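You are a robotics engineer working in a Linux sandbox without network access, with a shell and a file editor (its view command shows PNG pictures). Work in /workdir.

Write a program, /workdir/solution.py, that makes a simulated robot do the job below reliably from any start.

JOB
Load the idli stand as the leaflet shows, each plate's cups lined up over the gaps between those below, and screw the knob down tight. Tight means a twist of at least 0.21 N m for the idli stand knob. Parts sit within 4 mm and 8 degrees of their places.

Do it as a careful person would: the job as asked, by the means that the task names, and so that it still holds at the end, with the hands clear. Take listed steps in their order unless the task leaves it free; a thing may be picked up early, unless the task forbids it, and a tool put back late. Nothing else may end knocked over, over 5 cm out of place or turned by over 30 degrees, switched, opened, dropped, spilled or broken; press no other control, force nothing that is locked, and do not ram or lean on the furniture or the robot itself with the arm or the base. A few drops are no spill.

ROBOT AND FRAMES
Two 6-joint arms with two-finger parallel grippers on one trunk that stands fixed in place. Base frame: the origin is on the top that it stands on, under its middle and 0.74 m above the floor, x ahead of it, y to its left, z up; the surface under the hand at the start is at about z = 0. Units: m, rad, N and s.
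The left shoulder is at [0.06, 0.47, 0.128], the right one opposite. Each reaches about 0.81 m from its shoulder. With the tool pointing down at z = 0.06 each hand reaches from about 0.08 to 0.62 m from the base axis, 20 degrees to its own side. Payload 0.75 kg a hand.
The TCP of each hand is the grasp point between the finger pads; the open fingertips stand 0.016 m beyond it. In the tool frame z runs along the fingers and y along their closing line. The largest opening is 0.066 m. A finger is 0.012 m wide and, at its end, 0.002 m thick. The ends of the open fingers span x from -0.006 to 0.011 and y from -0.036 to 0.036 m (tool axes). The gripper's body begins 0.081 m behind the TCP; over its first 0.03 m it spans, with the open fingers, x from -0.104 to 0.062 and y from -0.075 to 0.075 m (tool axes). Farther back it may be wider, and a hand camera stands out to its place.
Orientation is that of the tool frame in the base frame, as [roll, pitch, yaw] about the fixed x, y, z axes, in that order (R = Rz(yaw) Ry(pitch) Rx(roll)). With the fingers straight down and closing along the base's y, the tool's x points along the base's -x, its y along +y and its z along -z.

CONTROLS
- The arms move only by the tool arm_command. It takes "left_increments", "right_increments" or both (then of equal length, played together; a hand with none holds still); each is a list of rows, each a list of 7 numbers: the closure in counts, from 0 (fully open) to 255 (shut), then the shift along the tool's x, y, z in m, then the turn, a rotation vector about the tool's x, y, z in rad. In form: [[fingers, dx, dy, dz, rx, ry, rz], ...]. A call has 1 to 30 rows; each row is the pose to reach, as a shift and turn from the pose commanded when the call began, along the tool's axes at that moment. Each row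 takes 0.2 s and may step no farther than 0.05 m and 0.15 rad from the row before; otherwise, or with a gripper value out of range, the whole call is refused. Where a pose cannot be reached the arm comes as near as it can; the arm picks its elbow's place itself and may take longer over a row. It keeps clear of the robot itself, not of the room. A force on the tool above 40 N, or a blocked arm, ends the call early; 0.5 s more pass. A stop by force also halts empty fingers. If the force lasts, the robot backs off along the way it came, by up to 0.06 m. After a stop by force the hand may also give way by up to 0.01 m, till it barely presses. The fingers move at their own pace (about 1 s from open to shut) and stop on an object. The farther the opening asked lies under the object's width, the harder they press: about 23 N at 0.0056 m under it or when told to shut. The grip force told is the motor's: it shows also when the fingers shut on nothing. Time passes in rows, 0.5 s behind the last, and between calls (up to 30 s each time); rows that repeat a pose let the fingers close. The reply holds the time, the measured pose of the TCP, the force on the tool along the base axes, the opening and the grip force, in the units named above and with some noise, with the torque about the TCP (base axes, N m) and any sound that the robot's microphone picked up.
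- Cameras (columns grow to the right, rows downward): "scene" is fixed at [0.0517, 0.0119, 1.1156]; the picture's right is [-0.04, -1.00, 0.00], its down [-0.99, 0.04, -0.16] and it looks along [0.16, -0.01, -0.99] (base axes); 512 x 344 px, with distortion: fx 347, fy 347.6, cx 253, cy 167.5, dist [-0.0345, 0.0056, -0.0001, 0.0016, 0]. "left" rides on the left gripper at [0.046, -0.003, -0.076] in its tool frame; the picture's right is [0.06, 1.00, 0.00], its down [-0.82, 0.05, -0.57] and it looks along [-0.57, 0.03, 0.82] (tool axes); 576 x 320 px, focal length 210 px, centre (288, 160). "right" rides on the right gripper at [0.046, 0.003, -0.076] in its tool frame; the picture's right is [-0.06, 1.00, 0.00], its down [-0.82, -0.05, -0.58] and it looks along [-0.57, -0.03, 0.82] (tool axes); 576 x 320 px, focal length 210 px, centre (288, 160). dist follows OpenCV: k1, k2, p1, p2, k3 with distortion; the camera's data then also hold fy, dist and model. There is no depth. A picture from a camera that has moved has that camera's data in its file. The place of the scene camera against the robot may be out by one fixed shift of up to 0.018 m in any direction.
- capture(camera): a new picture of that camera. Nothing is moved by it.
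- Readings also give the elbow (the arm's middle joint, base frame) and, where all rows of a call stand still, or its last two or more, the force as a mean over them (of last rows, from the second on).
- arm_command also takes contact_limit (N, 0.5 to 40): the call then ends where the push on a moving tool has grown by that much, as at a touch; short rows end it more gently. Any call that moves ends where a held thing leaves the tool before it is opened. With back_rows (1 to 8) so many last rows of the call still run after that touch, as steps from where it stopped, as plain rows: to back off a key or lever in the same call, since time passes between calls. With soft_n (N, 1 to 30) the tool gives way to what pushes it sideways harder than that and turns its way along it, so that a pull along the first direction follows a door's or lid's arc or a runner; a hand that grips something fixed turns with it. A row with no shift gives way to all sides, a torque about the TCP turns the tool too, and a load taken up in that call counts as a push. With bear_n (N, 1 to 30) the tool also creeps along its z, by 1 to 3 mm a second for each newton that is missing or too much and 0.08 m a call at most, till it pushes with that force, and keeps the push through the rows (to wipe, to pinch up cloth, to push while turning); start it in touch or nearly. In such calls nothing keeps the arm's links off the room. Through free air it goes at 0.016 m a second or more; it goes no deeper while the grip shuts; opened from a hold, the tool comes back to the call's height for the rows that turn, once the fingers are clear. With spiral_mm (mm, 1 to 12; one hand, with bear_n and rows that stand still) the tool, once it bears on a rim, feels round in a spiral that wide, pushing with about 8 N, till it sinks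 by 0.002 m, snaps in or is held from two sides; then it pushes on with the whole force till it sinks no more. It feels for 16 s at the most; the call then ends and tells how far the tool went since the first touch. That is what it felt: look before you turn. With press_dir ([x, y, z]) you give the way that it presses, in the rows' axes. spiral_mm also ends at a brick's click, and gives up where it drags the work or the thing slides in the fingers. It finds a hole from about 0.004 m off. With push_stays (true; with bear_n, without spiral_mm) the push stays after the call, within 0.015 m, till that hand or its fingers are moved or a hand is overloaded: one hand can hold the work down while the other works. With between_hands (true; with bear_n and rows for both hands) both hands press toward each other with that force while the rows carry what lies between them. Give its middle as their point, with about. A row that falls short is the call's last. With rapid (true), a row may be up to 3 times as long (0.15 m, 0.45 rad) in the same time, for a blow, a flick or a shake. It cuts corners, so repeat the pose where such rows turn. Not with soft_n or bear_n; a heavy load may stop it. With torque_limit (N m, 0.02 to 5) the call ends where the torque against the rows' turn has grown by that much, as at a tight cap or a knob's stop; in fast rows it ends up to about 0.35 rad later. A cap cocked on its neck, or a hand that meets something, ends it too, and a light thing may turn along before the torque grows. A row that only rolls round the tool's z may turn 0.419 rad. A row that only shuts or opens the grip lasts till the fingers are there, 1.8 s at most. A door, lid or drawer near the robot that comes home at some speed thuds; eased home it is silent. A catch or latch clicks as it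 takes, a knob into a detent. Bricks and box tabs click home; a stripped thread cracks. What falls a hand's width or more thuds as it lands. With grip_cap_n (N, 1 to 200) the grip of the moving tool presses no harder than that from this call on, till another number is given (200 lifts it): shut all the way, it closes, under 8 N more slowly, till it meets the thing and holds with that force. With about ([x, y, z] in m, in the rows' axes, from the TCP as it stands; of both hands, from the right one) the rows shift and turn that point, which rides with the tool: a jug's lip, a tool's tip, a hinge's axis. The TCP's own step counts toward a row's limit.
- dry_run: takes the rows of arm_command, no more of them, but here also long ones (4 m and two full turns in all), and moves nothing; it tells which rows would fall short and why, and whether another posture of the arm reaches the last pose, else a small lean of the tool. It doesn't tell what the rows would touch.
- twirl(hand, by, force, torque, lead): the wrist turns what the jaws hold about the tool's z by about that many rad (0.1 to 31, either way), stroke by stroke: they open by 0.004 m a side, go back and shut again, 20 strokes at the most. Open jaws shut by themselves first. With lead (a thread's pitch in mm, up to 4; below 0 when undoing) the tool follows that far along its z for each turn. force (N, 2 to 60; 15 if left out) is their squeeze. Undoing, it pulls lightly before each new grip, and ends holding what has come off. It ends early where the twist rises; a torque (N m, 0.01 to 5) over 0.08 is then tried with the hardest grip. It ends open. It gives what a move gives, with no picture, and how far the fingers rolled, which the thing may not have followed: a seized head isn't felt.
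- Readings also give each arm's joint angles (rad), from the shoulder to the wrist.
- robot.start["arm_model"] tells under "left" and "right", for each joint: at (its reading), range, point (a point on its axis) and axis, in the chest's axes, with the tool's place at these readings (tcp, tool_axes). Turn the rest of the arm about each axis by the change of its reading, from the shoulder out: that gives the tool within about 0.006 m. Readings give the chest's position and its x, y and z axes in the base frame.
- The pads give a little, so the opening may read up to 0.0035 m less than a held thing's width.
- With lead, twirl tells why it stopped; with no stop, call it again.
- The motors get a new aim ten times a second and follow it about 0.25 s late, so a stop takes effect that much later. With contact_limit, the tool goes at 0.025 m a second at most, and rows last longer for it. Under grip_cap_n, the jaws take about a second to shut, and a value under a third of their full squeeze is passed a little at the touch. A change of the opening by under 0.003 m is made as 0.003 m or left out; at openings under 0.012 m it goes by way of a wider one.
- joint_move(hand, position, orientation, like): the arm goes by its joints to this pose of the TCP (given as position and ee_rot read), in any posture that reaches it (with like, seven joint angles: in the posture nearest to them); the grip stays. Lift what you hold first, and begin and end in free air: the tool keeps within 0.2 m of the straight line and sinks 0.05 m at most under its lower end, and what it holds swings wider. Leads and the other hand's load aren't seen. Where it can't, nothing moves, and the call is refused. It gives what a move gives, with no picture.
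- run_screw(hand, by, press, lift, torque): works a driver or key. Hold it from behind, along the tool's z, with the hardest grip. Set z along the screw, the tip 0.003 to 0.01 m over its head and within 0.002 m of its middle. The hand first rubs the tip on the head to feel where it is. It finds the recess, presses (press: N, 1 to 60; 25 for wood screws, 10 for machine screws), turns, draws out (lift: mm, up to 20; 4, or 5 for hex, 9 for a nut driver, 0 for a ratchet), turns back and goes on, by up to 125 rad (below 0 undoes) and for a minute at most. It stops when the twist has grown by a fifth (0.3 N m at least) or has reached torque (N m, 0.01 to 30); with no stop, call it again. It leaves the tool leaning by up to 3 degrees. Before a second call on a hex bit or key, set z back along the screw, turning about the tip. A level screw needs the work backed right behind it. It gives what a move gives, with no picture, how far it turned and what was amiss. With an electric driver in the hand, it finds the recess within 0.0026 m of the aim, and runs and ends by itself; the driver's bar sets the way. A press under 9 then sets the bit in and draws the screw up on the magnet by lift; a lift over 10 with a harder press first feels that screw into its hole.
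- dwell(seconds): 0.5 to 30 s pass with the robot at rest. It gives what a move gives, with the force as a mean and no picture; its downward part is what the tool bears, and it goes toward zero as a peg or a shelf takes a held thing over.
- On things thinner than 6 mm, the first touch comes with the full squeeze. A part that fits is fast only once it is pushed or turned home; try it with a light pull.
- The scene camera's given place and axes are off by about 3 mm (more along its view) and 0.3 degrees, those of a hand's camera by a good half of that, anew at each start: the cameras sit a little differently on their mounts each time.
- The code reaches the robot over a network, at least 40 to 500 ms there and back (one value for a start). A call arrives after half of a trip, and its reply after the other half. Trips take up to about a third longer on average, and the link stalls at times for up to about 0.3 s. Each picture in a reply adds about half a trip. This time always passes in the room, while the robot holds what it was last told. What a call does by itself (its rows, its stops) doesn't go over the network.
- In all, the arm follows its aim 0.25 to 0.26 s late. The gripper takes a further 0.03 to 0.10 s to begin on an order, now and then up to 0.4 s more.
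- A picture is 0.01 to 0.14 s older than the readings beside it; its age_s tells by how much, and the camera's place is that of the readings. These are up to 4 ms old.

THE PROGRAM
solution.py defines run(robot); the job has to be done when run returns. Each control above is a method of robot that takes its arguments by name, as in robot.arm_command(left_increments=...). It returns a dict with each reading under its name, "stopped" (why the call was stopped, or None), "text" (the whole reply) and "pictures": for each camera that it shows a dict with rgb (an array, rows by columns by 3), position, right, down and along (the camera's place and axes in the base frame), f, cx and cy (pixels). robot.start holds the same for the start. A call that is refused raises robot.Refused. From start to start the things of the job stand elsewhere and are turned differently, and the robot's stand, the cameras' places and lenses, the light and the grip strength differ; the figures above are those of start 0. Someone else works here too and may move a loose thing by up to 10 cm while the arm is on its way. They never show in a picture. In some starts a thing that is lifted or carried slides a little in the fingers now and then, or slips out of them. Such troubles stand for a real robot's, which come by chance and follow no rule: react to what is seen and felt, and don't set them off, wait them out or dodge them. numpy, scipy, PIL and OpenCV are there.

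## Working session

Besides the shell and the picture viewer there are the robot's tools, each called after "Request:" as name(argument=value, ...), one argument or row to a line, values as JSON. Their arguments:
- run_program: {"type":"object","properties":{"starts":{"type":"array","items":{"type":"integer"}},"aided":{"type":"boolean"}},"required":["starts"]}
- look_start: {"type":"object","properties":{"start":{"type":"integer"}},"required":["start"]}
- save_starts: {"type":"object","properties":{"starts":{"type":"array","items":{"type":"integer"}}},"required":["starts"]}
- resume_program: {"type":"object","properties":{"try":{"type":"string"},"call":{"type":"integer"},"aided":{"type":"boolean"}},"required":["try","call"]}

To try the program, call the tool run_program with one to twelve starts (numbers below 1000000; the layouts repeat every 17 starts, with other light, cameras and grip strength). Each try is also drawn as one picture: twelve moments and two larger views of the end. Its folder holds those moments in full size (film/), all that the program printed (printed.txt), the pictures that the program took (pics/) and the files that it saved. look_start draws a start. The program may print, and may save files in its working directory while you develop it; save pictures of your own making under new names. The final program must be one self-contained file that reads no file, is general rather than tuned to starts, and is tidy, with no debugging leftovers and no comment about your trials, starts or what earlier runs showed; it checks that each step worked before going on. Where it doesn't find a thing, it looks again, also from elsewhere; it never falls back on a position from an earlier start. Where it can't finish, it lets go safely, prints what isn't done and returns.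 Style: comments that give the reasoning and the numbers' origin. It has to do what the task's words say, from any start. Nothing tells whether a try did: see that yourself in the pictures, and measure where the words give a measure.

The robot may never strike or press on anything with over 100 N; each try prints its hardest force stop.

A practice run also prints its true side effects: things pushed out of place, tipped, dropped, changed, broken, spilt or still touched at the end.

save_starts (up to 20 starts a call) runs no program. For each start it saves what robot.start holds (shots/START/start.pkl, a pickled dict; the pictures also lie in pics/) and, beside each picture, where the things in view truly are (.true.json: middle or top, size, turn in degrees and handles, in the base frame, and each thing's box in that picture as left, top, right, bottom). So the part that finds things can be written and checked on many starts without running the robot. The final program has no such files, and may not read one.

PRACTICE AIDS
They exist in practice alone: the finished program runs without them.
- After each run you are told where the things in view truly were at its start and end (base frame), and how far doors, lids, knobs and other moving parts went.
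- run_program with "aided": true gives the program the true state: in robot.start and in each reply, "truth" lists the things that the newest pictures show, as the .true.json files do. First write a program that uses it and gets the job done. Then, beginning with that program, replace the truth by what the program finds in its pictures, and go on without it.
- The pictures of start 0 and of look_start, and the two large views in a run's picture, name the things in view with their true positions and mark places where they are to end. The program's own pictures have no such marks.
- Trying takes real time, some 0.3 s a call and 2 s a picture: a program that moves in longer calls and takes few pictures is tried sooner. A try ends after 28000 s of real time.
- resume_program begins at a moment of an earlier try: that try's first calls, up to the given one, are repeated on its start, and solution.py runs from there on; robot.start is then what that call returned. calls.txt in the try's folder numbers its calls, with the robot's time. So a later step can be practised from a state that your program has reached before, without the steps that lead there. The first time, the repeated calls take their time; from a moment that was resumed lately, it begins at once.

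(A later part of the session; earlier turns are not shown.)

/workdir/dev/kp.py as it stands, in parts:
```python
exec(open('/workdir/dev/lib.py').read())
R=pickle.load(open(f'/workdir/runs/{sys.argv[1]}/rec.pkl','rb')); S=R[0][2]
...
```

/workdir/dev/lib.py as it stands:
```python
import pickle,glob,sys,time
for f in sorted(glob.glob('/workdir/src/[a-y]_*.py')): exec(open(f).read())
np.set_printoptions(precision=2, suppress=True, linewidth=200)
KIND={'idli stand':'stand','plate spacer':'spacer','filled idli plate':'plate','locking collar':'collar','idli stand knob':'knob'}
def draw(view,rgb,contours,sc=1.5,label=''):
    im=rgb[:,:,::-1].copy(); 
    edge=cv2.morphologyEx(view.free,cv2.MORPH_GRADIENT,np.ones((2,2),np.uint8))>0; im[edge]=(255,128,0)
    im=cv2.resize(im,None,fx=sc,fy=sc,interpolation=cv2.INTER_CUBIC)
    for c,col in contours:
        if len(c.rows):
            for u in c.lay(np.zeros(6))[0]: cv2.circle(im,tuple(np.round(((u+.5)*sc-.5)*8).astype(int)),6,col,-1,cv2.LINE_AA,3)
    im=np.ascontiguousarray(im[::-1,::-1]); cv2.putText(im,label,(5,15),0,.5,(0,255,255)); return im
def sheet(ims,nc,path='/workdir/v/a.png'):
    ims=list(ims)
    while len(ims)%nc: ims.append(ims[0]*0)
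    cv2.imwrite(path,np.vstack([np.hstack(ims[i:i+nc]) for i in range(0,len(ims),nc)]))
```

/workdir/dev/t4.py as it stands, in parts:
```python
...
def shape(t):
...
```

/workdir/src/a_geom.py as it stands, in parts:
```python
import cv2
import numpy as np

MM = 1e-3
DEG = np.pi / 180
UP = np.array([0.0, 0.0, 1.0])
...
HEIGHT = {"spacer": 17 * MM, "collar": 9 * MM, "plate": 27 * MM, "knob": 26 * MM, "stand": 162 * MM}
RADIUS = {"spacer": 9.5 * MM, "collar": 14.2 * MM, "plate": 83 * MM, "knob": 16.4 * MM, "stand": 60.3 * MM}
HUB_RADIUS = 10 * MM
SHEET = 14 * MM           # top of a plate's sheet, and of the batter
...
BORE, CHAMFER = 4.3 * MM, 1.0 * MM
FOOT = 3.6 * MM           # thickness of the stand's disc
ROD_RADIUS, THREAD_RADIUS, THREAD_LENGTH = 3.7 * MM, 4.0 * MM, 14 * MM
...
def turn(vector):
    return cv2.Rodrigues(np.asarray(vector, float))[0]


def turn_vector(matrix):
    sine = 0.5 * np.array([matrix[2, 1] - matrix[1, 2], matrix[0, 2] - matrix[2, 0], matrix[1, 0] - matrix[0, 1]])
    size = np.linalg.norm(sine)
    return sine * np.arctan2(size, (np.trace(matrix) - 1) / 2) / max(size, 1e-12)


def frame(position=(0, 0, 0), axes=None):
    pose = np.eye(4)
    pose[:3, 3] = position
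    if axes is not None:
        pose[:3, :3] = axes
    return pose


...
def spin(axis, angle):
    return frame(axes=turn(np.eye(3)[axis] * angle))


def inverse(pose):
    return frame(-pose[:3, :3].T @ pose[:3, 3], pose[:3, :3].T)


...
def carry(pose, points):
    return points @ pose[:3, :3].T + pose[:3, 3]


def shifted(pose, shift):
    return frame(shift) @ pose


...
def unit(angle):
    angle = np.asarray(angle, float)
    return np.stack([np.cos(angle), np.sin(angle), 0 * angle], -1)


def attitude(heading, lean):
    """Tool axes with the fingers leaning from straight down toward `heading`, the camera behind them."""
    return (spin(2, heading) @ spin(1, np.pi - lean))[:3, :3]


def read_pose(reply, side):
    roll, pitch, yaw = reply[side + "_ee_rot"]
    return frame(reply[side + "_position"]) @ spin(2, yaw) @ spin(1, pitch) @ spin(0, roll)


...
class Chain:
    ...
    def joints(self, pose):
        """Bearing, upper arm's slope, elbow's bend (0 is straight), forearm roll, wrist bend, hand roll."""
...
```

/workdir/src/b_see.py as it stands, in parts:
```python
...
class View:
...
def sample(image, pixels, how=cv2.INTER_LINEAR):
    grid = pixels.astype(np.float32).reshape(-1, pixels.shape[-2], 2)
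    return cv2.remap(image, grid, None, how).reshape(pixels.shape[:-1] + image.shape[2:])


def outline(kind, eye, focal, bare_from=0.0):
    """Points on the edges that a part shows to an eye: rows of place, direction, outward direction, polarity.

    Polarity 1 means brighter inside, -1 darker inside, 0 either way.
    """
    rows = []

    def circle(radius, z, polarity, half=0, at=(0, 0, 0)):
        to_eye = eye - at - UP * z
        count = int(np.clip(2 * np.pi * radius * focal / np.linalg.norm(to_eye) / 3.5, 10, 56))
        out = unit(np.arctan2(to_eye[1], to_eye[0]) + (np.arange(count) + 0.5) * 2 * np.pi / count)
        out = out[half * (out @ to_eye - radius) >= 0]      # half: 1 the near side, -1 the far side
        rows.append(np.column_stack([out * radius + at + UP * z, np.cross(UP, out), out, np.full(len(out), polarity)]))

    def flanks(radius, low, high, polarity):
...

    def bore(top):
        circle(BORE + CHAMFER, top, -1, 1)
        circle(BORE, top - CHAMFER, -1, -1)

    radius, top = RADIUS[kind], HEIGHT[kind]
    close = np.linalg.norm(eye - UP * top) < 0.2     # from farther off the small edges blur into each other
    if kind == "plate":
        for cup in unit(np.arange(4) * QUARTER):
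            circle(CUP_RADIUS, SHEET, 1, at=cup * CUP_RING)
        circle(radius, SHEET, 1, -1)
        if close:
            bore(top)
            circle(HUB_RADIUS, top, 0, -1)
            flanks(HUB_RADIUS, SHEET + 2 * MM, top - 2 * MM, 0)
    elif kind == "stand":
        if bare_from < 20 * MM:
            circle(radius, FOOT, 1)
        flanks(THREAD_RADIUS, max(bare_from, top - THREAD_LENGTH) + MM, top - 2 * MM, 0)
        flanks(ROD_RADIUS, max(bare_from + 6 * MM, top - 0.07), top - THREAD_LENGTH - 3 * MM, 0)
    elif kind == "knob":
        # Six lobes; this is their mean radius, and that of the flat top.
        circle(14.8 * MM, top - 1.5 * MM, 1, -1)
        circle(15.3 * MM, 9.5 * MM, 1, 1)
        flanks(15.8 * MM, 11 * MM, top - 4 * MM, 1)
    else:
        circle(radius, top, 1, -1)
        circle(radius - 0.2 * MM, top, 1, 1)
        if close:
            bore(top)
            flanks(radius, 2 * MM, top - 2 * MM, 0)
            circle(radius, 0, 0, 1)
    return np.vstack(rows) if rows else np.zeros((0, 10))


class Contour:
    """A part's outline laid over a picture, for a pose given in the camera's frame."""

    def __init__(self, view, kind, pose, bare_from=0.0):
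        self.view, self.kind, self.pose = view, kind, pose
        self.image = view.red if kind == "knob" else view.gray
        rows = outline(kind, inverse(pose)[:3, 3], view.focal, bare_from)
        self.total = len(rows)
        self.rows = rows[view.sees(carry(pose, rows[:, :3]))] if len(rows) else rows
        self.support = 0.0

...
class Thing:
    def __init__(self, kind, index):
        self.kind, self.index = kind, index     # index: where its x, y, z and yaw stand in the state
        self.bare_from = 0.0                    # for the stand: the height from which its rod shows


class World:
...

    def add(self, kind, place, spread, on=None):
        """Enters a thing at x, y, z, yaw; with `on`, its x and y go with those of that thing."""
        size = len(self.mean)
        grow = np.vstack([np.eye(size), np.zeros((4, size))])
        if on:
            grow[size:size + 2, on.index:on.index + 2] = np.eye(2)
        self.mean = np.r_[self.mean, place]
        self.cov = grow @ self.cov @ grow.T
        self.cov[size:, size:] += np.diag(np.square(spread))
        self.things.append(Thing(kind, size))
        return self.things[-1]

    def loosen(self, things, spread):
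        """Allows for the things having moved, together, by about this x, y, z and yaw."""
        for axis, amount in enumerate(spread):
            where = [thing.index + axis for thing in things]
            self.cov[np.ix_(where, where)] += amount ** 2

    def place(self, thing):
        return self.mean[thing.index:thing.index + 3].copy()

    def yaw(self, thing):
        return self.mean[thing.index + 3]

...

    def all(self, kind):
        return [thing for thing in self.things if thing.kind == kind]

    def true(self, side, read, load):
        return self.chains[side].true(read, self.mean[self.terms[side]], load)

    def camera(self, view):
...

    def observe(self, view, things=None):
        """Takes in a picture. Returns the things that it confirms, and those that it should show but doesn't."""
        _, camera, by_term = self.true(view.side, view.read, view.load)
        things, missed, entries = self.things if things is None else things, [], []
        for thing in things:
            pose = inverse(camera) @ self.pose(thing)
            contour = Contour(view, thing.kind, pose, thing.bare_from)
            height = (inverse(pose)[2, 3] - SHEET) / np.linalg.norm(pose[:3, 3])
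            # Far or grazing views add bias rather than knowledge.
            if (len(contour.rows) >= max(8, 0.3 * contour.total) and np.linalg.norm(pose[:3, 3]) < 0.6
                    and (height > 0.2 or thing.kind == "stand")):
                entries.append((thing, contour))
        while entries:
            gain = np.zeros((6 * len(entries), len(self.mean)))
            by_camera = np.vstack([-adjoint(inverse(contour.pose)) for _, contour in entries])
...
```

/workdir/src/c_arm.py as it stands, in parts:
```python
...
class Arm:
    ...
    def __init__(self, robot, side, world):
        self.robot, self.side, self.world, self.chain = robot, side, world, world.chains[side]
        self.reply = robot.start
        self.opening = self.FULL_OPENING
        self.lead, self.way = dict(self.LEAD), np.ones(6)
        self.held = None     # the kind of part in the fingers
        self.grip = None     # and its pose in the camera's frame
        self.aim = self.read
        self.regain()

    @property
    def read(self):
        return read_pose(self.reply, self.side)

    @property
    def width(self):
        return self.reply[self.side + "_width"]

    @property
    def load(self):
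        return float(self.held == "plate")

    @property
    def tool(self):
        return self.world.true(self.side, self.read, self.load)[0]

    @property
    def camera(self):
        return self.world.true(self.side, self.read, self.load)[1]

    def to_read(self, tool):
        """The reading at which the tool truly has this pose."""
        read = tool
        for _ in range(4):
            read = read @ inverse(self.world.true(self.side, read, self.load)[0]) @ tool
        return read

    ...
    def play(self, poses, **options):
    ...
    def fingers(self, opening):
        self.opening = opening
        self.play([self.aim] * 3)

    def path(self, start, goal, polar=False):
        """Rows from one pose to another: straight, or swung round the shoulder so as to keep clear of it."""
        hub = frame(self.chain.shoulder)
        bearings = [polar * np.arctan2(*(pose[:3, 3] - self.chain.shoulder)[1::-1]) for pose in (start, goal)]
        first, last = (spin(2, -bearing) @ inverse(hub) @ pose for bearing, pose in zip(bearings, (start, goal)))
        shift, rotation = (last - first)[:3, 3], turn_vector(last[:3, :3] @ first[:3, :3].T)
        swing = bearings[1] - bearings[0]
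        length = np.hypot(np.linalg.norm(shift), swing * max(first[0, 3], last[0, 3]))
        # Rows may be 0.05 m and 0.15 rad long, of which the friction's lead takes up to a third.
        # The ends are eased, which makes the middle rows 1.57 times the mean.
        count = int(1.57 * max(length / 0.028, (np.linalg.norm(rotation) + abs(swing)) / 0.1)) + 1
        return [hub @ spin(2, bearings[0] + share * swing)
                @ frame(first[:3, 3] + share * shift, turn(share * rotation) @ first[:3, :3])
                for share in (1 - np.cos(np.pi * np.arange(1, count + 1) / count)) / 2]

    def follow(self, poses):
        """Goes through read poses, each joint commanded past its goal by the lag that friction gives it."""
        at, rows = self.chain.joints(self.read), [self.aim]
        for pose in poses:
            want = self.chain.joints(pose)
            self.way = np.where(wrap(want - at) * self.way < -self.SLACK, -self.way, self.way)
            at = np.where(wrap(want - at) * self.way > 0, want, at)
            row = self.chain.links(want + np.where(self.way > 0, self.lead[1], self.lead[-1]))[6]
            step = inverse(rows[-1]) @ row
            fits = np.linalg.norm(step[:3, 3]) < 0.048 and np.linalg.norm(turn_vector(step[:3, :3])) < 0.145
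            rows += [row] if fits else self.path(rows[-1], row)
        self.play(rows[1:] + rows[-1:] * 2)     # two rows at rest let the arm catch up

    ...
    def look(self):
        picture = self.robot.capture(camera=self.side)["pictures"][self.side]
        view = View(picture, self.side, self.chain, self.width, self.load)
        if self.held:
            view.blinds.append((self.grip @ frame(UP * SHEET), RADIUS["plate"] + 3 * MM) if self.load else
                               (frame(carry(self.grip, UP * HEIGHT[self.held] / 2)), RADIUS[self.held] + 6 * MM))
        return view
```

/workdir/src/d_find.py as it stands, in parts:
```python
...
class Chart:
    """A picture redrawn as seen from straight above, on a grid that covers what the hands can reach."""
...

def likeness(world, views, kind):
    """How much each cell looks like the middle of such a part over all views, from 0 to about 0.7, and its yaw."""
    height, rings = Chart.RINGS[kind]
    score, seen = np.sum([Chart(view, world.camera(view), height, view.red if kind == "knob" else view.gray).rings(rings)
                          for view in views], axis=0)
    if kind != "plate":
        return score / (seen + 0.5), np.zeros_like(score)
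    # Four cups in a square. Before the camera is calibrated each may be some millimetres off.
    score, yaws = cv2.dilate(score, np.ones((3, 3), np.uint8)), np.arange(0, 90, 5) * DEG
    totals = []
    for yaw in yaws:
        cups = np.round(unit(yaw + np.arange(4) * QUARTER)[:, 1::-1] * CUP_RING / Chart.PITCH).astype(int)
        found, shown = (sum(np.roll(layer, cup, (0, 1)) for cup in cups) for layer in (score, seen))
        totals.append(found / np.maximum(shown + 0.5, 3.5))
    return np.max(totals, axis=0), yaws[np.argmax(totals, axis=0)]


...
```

View /workdir/v/a.png

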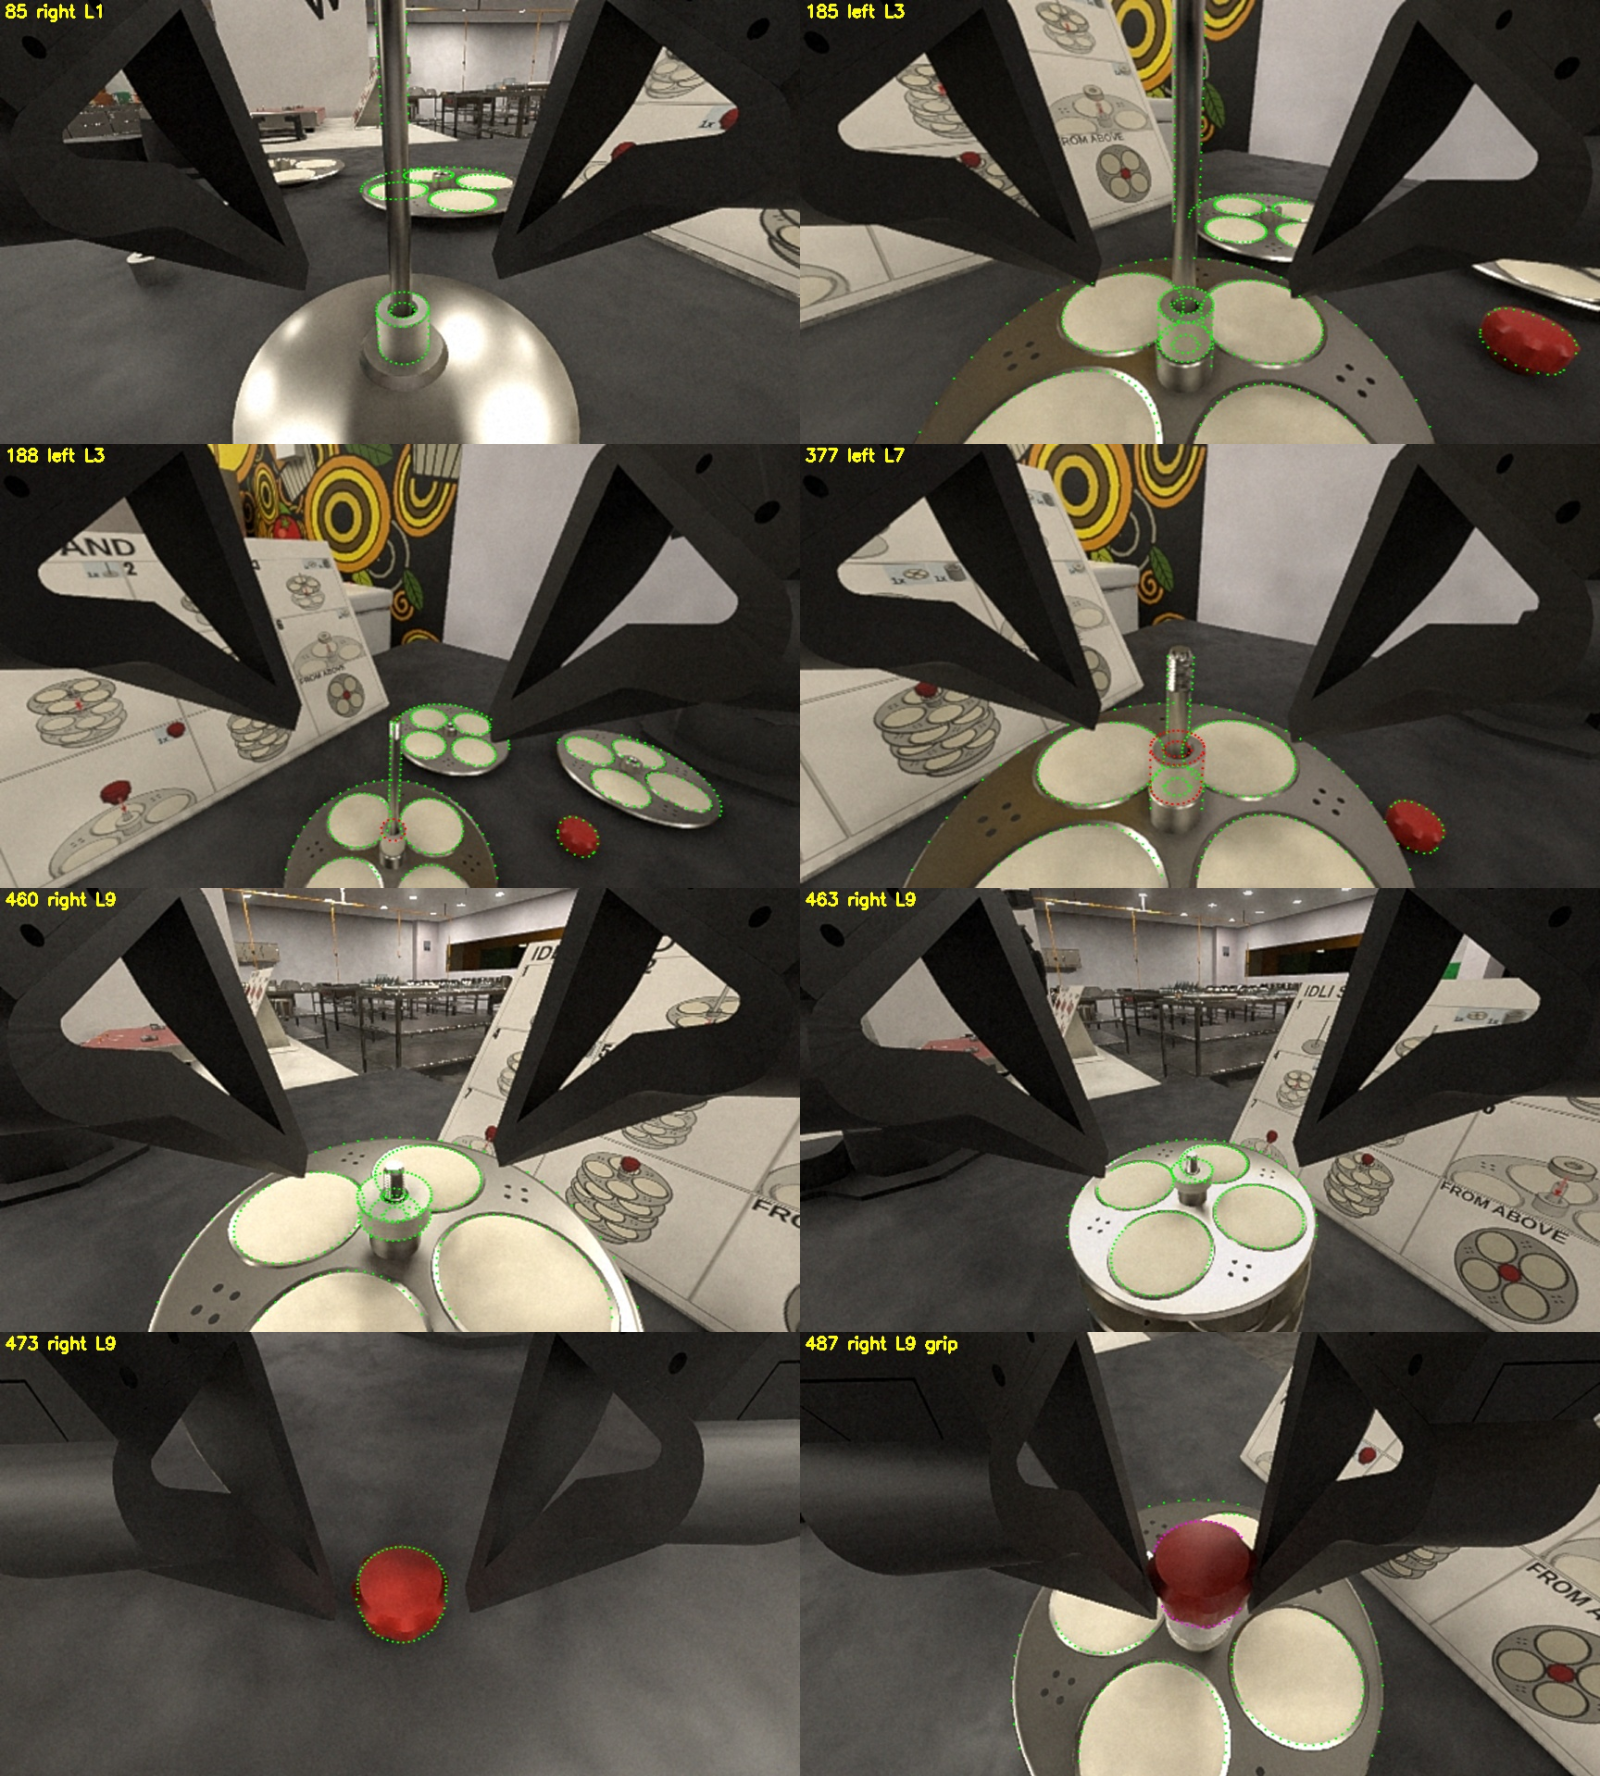

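```bash
cd /workdir; cp -r src dev/src_012; python - <<'E'
import re
def sub(path,a,b,n=1):
    s=open(path).read(); assert s.count(a)>=1,(path,a); open(path,'w').write(s.replace(a,b) if n==0 else s.replace(a,b,n))
p='src/b_see.py'
sub(p,'def outline(kind, eye, focal, bare_from=0.0):','def outline(kind, eye, focal, covered=0.0, mounted=False):')
sub(p,'''    Polarity 1 means brighter inside, -1 darker inside, 0 either way.
''','''    Polarity 1 means brighter inside, -1 darker inside, 0 either way. Other parts hide the
    rod or the hub up to the height `covered`; a `mounted` part has the rod through its bore.
''')
sub(p,'''    def bore(top):
        circle(BORE + CHAMFER, top, -1, 1)
        circle(BORE, top - CHAMFER, -1, -1)
''','''    def bore(top):
        circle(BORE + CHAMFER, top, -1, 1)
        if not mounted:
            circle(BORE, top - CHAMFER, -1, -1)
''')
sub(p,'''        if close:
            bore(top)
            circle(HUB_RADIUS, top, 0, -1)
''','''        if close and not covered:
            bore(top)
            circle(HUB_RADIUS, top, 0, -1)
''')
sub(p,'bare_from < 20 * MM','covered < 40 * MM')
sub(p,'max(bare_from, top','max(covered, top')
sub(p,'max(bare_from + 6','max(covered + 6')
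sub(p,'''    else:
        circle(radius, top, 1, -1)
        circle(radius - 0.2 * MM, top, 1, 1)
        if close:
            bore(top)
            flanks(radius, 2 * MM, top - 2 * MM, 0)
            circle(radius, 0, 0, 1)
''','''    else:
        # Steel is brighter than the table, but may be darker than a plate behind it.
        if close or not mounted:
            circle(radius, top, not mounted, -1)
            circle(radius - 0.2 * MM, top, not mounted, 1)
        if close:
            bore(top)
            flanks(radius, 2 * MM, top - 2 * MM, 0)
            circle(radius, 0, 0, 1)
''')
sub(p,'''    def __init__(self, view, kind, pose, bare_from=0.0):
        self.view, self.kind, self.pose = view, kind, pose
        self.image = view.red if kind == "knob" else view.gray
        rows = outline(kind, inverse(pose)[:3, 3], view.focal, bare_from)
''','''    def __init__(self, view, thing, pose):
        self.view, self.kind, self.pose = view, thing.kind, pose
        self.image = view.red if thing.kind == "knob" else view.gray
        rows = outline(thing.kind, inverse(pose)[:3, 3], view.focal, thing.covered, thing.mounted)
''')
sub(p,'''        self.bare_from = 0.0                    # for the stand: the height from which its rod shows
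''','''        self.covered, self.mounted = 0.0, False
        self.misses = 0                         # pictures in a row that should have shown it and didn't
''')
s=open(p).read()
a=s.index('    def add(self, kind'); b=s.index('    def loosen')
s=s[:a]+'''    def add(self, kind, place, spread, on=None):
        self.things.append(Thing(kind, len(self.mean)))
        self.mean, self.cov = np.pad(self.mean, (0, 4)), np.pad(self.cov, (0, 4))
        self.put(self.things[-1], place, spread, on)
        return self.things[-1]

    def put(self, thing, place, spread, on=None):
        """Sets a thing's x, y, z and yaw anew; with `on`, its x and y go with those of that thing."""
        own = slice(thing.index, thing.index + 4)
        keep = np.eye(len(self.mean))
        keep[own] = 0
        if on:
            keep[thing.index:thing.index + 2, on.index:on.index + 2] = np.eye(2)
        self.mean[own] = place
        self.cov = keep @ self.cov @ keep.T
        self.cov[own, own] += np.diag(np.square(spread))

'''+s[b:]
s=s.replace('''    def all(self, kind):
        return [thing for thing in self.things if thing.kind == kind]
''','''    def all(self, kind):
        return [thing for thing in self.things if thing.kind == kind]

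    def apart(self, thing, place):
        return np.linalg.norm((self.place(thing) - place)[:2])
''')
s=s.replace('def observe(self, view, things=None):','def observe(self, view, things):')
s=s.replace('things, missed, entries = self.things if things is None else things, [], []','missed, entries = [], []')
s=s.replace('Contour(view, thing.kind, pose, thing.bare_from)','Contour(view, thing, pose)')
open(p,'w').write(s)

p='src/c_arm.py'
sub(p,'''        self.held = None     # the kind of part in the fingers''','''        self.held = None     # the thing in the fingers''')
sub(p,'return float(self.held == "plate")','return float(bool(self.held) and self.held.kind in ("plate", "stand"))')
s=open(p).read()
a=s.index('    def path(self'); b=s.index('    def follow')
s=s[:a]+'''    def path(self, start, goal, polar=False):
        """Rows from one pose to another: straight, or swung round the shoulder so as to keep clear of it."""
        hub, ends = frame(self.chain.shoulder), []
        for pose in (start, goal):
            bearing = polar * np.arctan2(*(pose - hub)[1::-1, 3])
            local = spin(2, -bearing) @ inverse(hub) @ pose
            # The heading is taken the way round that passes the arm's own direction, not the wrist's stop.
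            heading = polar * heading_of(local)
            ends.append((bearing, heading, local[:3, 3], turn(-UP * heading) @ local[:3, :3]))
        (bearing, heading, first, axes), (last_bearing, last_heading, last, last_axes) = ends
        swing, veer, tip = last_bearing - bearing, last_heading - heading, turn_vector(last_axes @ axes.T)
        length = np.hypot(np.linalg.norm(last - first), swing * max(first[0], last[0]))
        # Rows may be 0.05 m and 0.15 rad long, of which the friction's lead takes up to a third.
        # The ends are eased, which makes the middle rows 1.57 times the mean.
        count = int(1.57 * max(length / 0.028, np.hypot(np.linalg.norm(tip), swing + veer) / 0.1)) + 1
        return [hub @ spin(2, bearing + share * swing)
                @ frame(first + share * (last - first), turn(UP * (heading + share * veer)) @ turn(share * tip) @ axes)
                for share in (1 - np.cos(np.pi * np.arange(1, count + 1) / count)) / 2]

'''+s[b:]
s=s.replace('def follow(self, poses):','def follow(self, poses, **options):').replace('self.play(rows[1:] + rows[-1:] * 2) ','self.play(rows[1:] + rows[-1:] * 2, **options) ')
s=s.replace('''        if self.held:
            view.blinds.append((self.grip @ frame(UP * SHEET), RADIUS["plate"] + 3 * MM) if self.load else
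                               (frame(carry(self.grip, UP * HEIGHT[self.held] / 2)), RADIUS[self.held] + 6 * MM))
''','''        if self.held:
            kind = self.held.kind
            view.blinds.append((self.grip @ frame(UP * SHEET), RADIUS[kind] + 3 * MM) if kind == "plate" else
                               (frame(carry(self.grip, UP * HEIGHT[kind] / 2)), RADIUS[kind] + 6 * MM))
''')
s=s.replace('''    def to_read(self, tool):''','''    @property
    def part(self):
        """The true pose of the held thing."""
        return self.camera @ self.grip

    def holding(self, part):
        """The tool pose that gives the held thing this pose."""
        return part @ inverse(self.part) @ self.tool

    def to_read(self, tool):''')
open(p,'w').write(s)
sub('src/a_geom.py','''def read_pose(reply''','''def heading_of(tool):
    return np.arctan2(-tool[0, 1], tool[1, 1])


def yaw_of(pose):
    return np.arctan2(pose[1, 0], pose[0, 0])


def read_pose(reply''')
sub('src/a_geom.py','import cv2\n','import copy\nfrom collections import namedtuple\n\nimport cv2\n')
sub('src/d_find.py','''def likeness(world, views, kind):
    """How much each cell looks like the middle of such a part over all views, from 0 to about 0.7, and its yaw."""
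    height, rings = Chart.RINGS[kind]
    score, seen = np.sum([Chart(view, world.camera(view), height, view.red if kind == "knob" else view.gray).rings(rings)
                          for view in views], axis=0)
''','''def likeness(world, views, kind, z):
    """How much each cell looks like the middle of such a part standing at height z (0 to about 0.7), and its yaw."""
    height, rings = Chart.RINGS[kind]
    charts = (Chart(view, world.camera(view), z + height, view.red if kind == "knob" else view.gray) for view in views)
    score, seen = sum(np.array(chart.rings(rings)) for chart in charts)
''')
E
cat > src/e_plan.py <<'E'


# ----------------------------------------------------------------- planning
ORDER = ("spacer", "plate") * 4 + ("collar", "knob")     # as the leaflet shows
# Height of each part's frame on the loaded stand. The lowest spacer rests on a boss;
# a plate's hub begins 12 mm above the bottom of its cups.
HUB_FROM, BOSS = 12 * MM, 12 * MM
SEATS = BOSS + np.cumsum([0] + [HEIGHT[below] - HUB_FROM * (above == "plate") for below, above in zip(ORDER, ORDER[1:])])
# Leaning by 32 degrees, the hand's body passes the rod and its camera still clears a plate's rim.
# At 46 degrees it reaches things close beside the plates, and the camera just clears the table.
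LEAN, FAR_LEAN = 32 * DEG, 46 * DEG
FINGERTIP = np.array([7.5, 0, 16]) * MM     # the corner that is lowest in such a lean
GRIP_WIDTH = {"spacer": 19 * MM, "plate": 20 * MM, "collar": 28.4 * MM, "knob": 32 * MM, "stand": 8 * MM}
GRIP_FROM = {"plate": SHEET, "stand": SEATS[8]}     # the fingers take a plate's hub, and the top of the rod
PLAY = 14 * MM          # by so much the fingers stand wider than the part that they go round
CRUISE = 0.225          # TCP height at which a plate clears the rod even when the arm sags by 2 cm

Way = namedtuple("Way", "merit arm heading lean")     # a way to put a hand round a thing


def grasp(kind, place, heading, lean):
    """The tool pose that holds a part standing at `place`, with 2.5 mm of air under the fingers."""
    axes = attitude(heading, lean)
    tip = FINGERTIP * [bool(lean), 1, 1]     # an upright hand has the part on its own axis, so as to turn it
    return frame(place + UP * (GRIP_FROM.get(kind, 0) + 2.5 * MM) - axes @ tip, axes)


def aloft(tool):
    # An upright hand has less reach at that height, and carries only the short knob.
    height = CRUISE - 0.028 * (tool[2, 2] < -0.97)
    return shifted(tool, UP * max(height - tool[2, 3], 0))


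def drawn_back(tool, distance):
    return shifted(tool, -distance * unit(heading_of(tool)))


def box(*spans):
    ticks = [np.linspace(low, high, int((high - low) / 15) + 2) for low, high in spans]
    return np.stack(np.meshgrid(*ticks), -1).reshape(-1, 3) * MM


# Points throughout the hand in the tool frame, from the stated spans and from pictures of it.
HOUSING = box((-104, -64), (-25, 25), (-140, -96))
BODY = np.vstack([box((-35, 25), (-75, 75), (-120, -81)),       # the fingers' rail
                  box((35, 62), (-15, 15), (-95, -70)),         # the camera, with the housing opposite it
                  box((-35, 35), (-35, 35), (-240, -120)),      # motor and wrist
                  HOUSING])
BLADE = np.vstack([box((-4.5 - 0.17 * back, 8 + 0.32 * back), (0, 3 + 0.25 * back), (16 - back, 16 - back))
                   for back in range(0, 81, 8)])
HAND = {kind: np.vstack([BODY] + [(BLADE + [0, (width + PLAY) / 2, 0]) * [1, sign, 1] for sign in (-1, 1)])
        for kind, width in GRIP_WIDTH.items()}


def ease(chain, tool):
    """1 where the arm takes this pose with room to spare, 0 at a joint's limit or a singular posture."""
    _, slope, elbow, roll, bend, hand = chain.joints(tool)
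    return min(1.0, (elbow - 0.2) / 0.6, (2.85 - elbow) / 0.3, (1.35 - slope) / 0.2, (bend - 0.25) / 0.25,
               (2.1 - bend) / 0.15, (2.3 - abs(roll)) / 0.5, (2.9 - abs(hand)) / 0.4)


class Room:
    """What the hands must keep clear of: upright columns, and the leaflet."""

    def __init__(self, world, leaflet, loose, stand=None, level=0):
        """`loose` lie on the table, and the stand bears the first `level` parts."""
        self.leaflet = leaflet
        columns = [(0, 0, 0.055, 0.05), (0, 0, 0.04, 1.0)]      # the mast of the scene camera, and its foot
        for chain in world.chains.values():
            columns += [(*chain.shoulder[:2], 0.085, 0.09), (*chain.shoulder[:2], 0.07, 0.19)]
        for thing in loose:
            x, y, z = world.place(thing)
            columns += ([(x, y, RADIUS["plate"], z + SHEET), (x, y, HUB_RADIUS, z + HEIGHT["plate"])]
                        if thing.kind == "plate" else [(x, y, RADIUS[thing.kind], z + HEIGHT[thing.kind])])
        if stand:
            x, y, _ = world.place(stand)
            columns += [(x, y, THREAD_RADIUS, HEIGHT["stand"]), (x, y, RADIUS["stand"], FOOT)]
            columns += [(x, y, RADIUS["plate"], SEATS[k] + SHEET) for k in range(level) if ORDER[k] == "plate"]
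        self.columns = np.array(columns)

    def gaps(self, points):
        """Each point's level distance from each column, and from the leaflet."""
        cells = (points[None, :, :2] - Chart.place(0)[:2]) / Chart.PITCH
        cells = np.clip(cells, 0, np.array(Chart.X.shape[::-1]) - 1)
        # The leaflet leans back by half its height; a little less is assumed.
        return (np.linalg.norm(points[:, None, :2] - self.columns[:, :2], axis=2) - self.columns[:, 2],
                sample(self.leaflet, cells)[0] + 0.4 * points[:, 2])

    def free_radius(self, places):
        columns, leaflet = self.gaps(places)
        return np.minimum(columns.min(axis=1), leaflet)

    def clearance(self, points):
        columns, leaflet = self.gaps(points)
        return min(np.maximum(columns, points[:, 2:] - self.columns[:, 3]).min(), leaflet.min())

    def merit(self, chain, tool, kind):
        """Above 0 if the hand can come straight down to this pose with its fingers round such a part; 1 at best."""
        merit = min(ease(chain, tool), ease(chain, aloft(tool)))
        if merit > 0:
            # 6 mm for what the hand strays on its way down; beyond 26 mm more room is no gain.
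            merit = min(merit, (self.clearance(carry(tool, HAND[kind])) - 6 * MM) / (20 * MM))
        # Among equals, the posture with the wrist least turned.
        return merit - 0.02 * abs(chain.joints(tool)[5])
E
python - <<'E'
import os; os.chdir('/workdir')
exec(open('dev/lib.py').read().replace("[a-y]_","[a-e]_"))
print(SEATS*1e3)
E
```

```text
[ 12.  17.  44.  49.  76.  81. 108. 113. 140. 149.]
```

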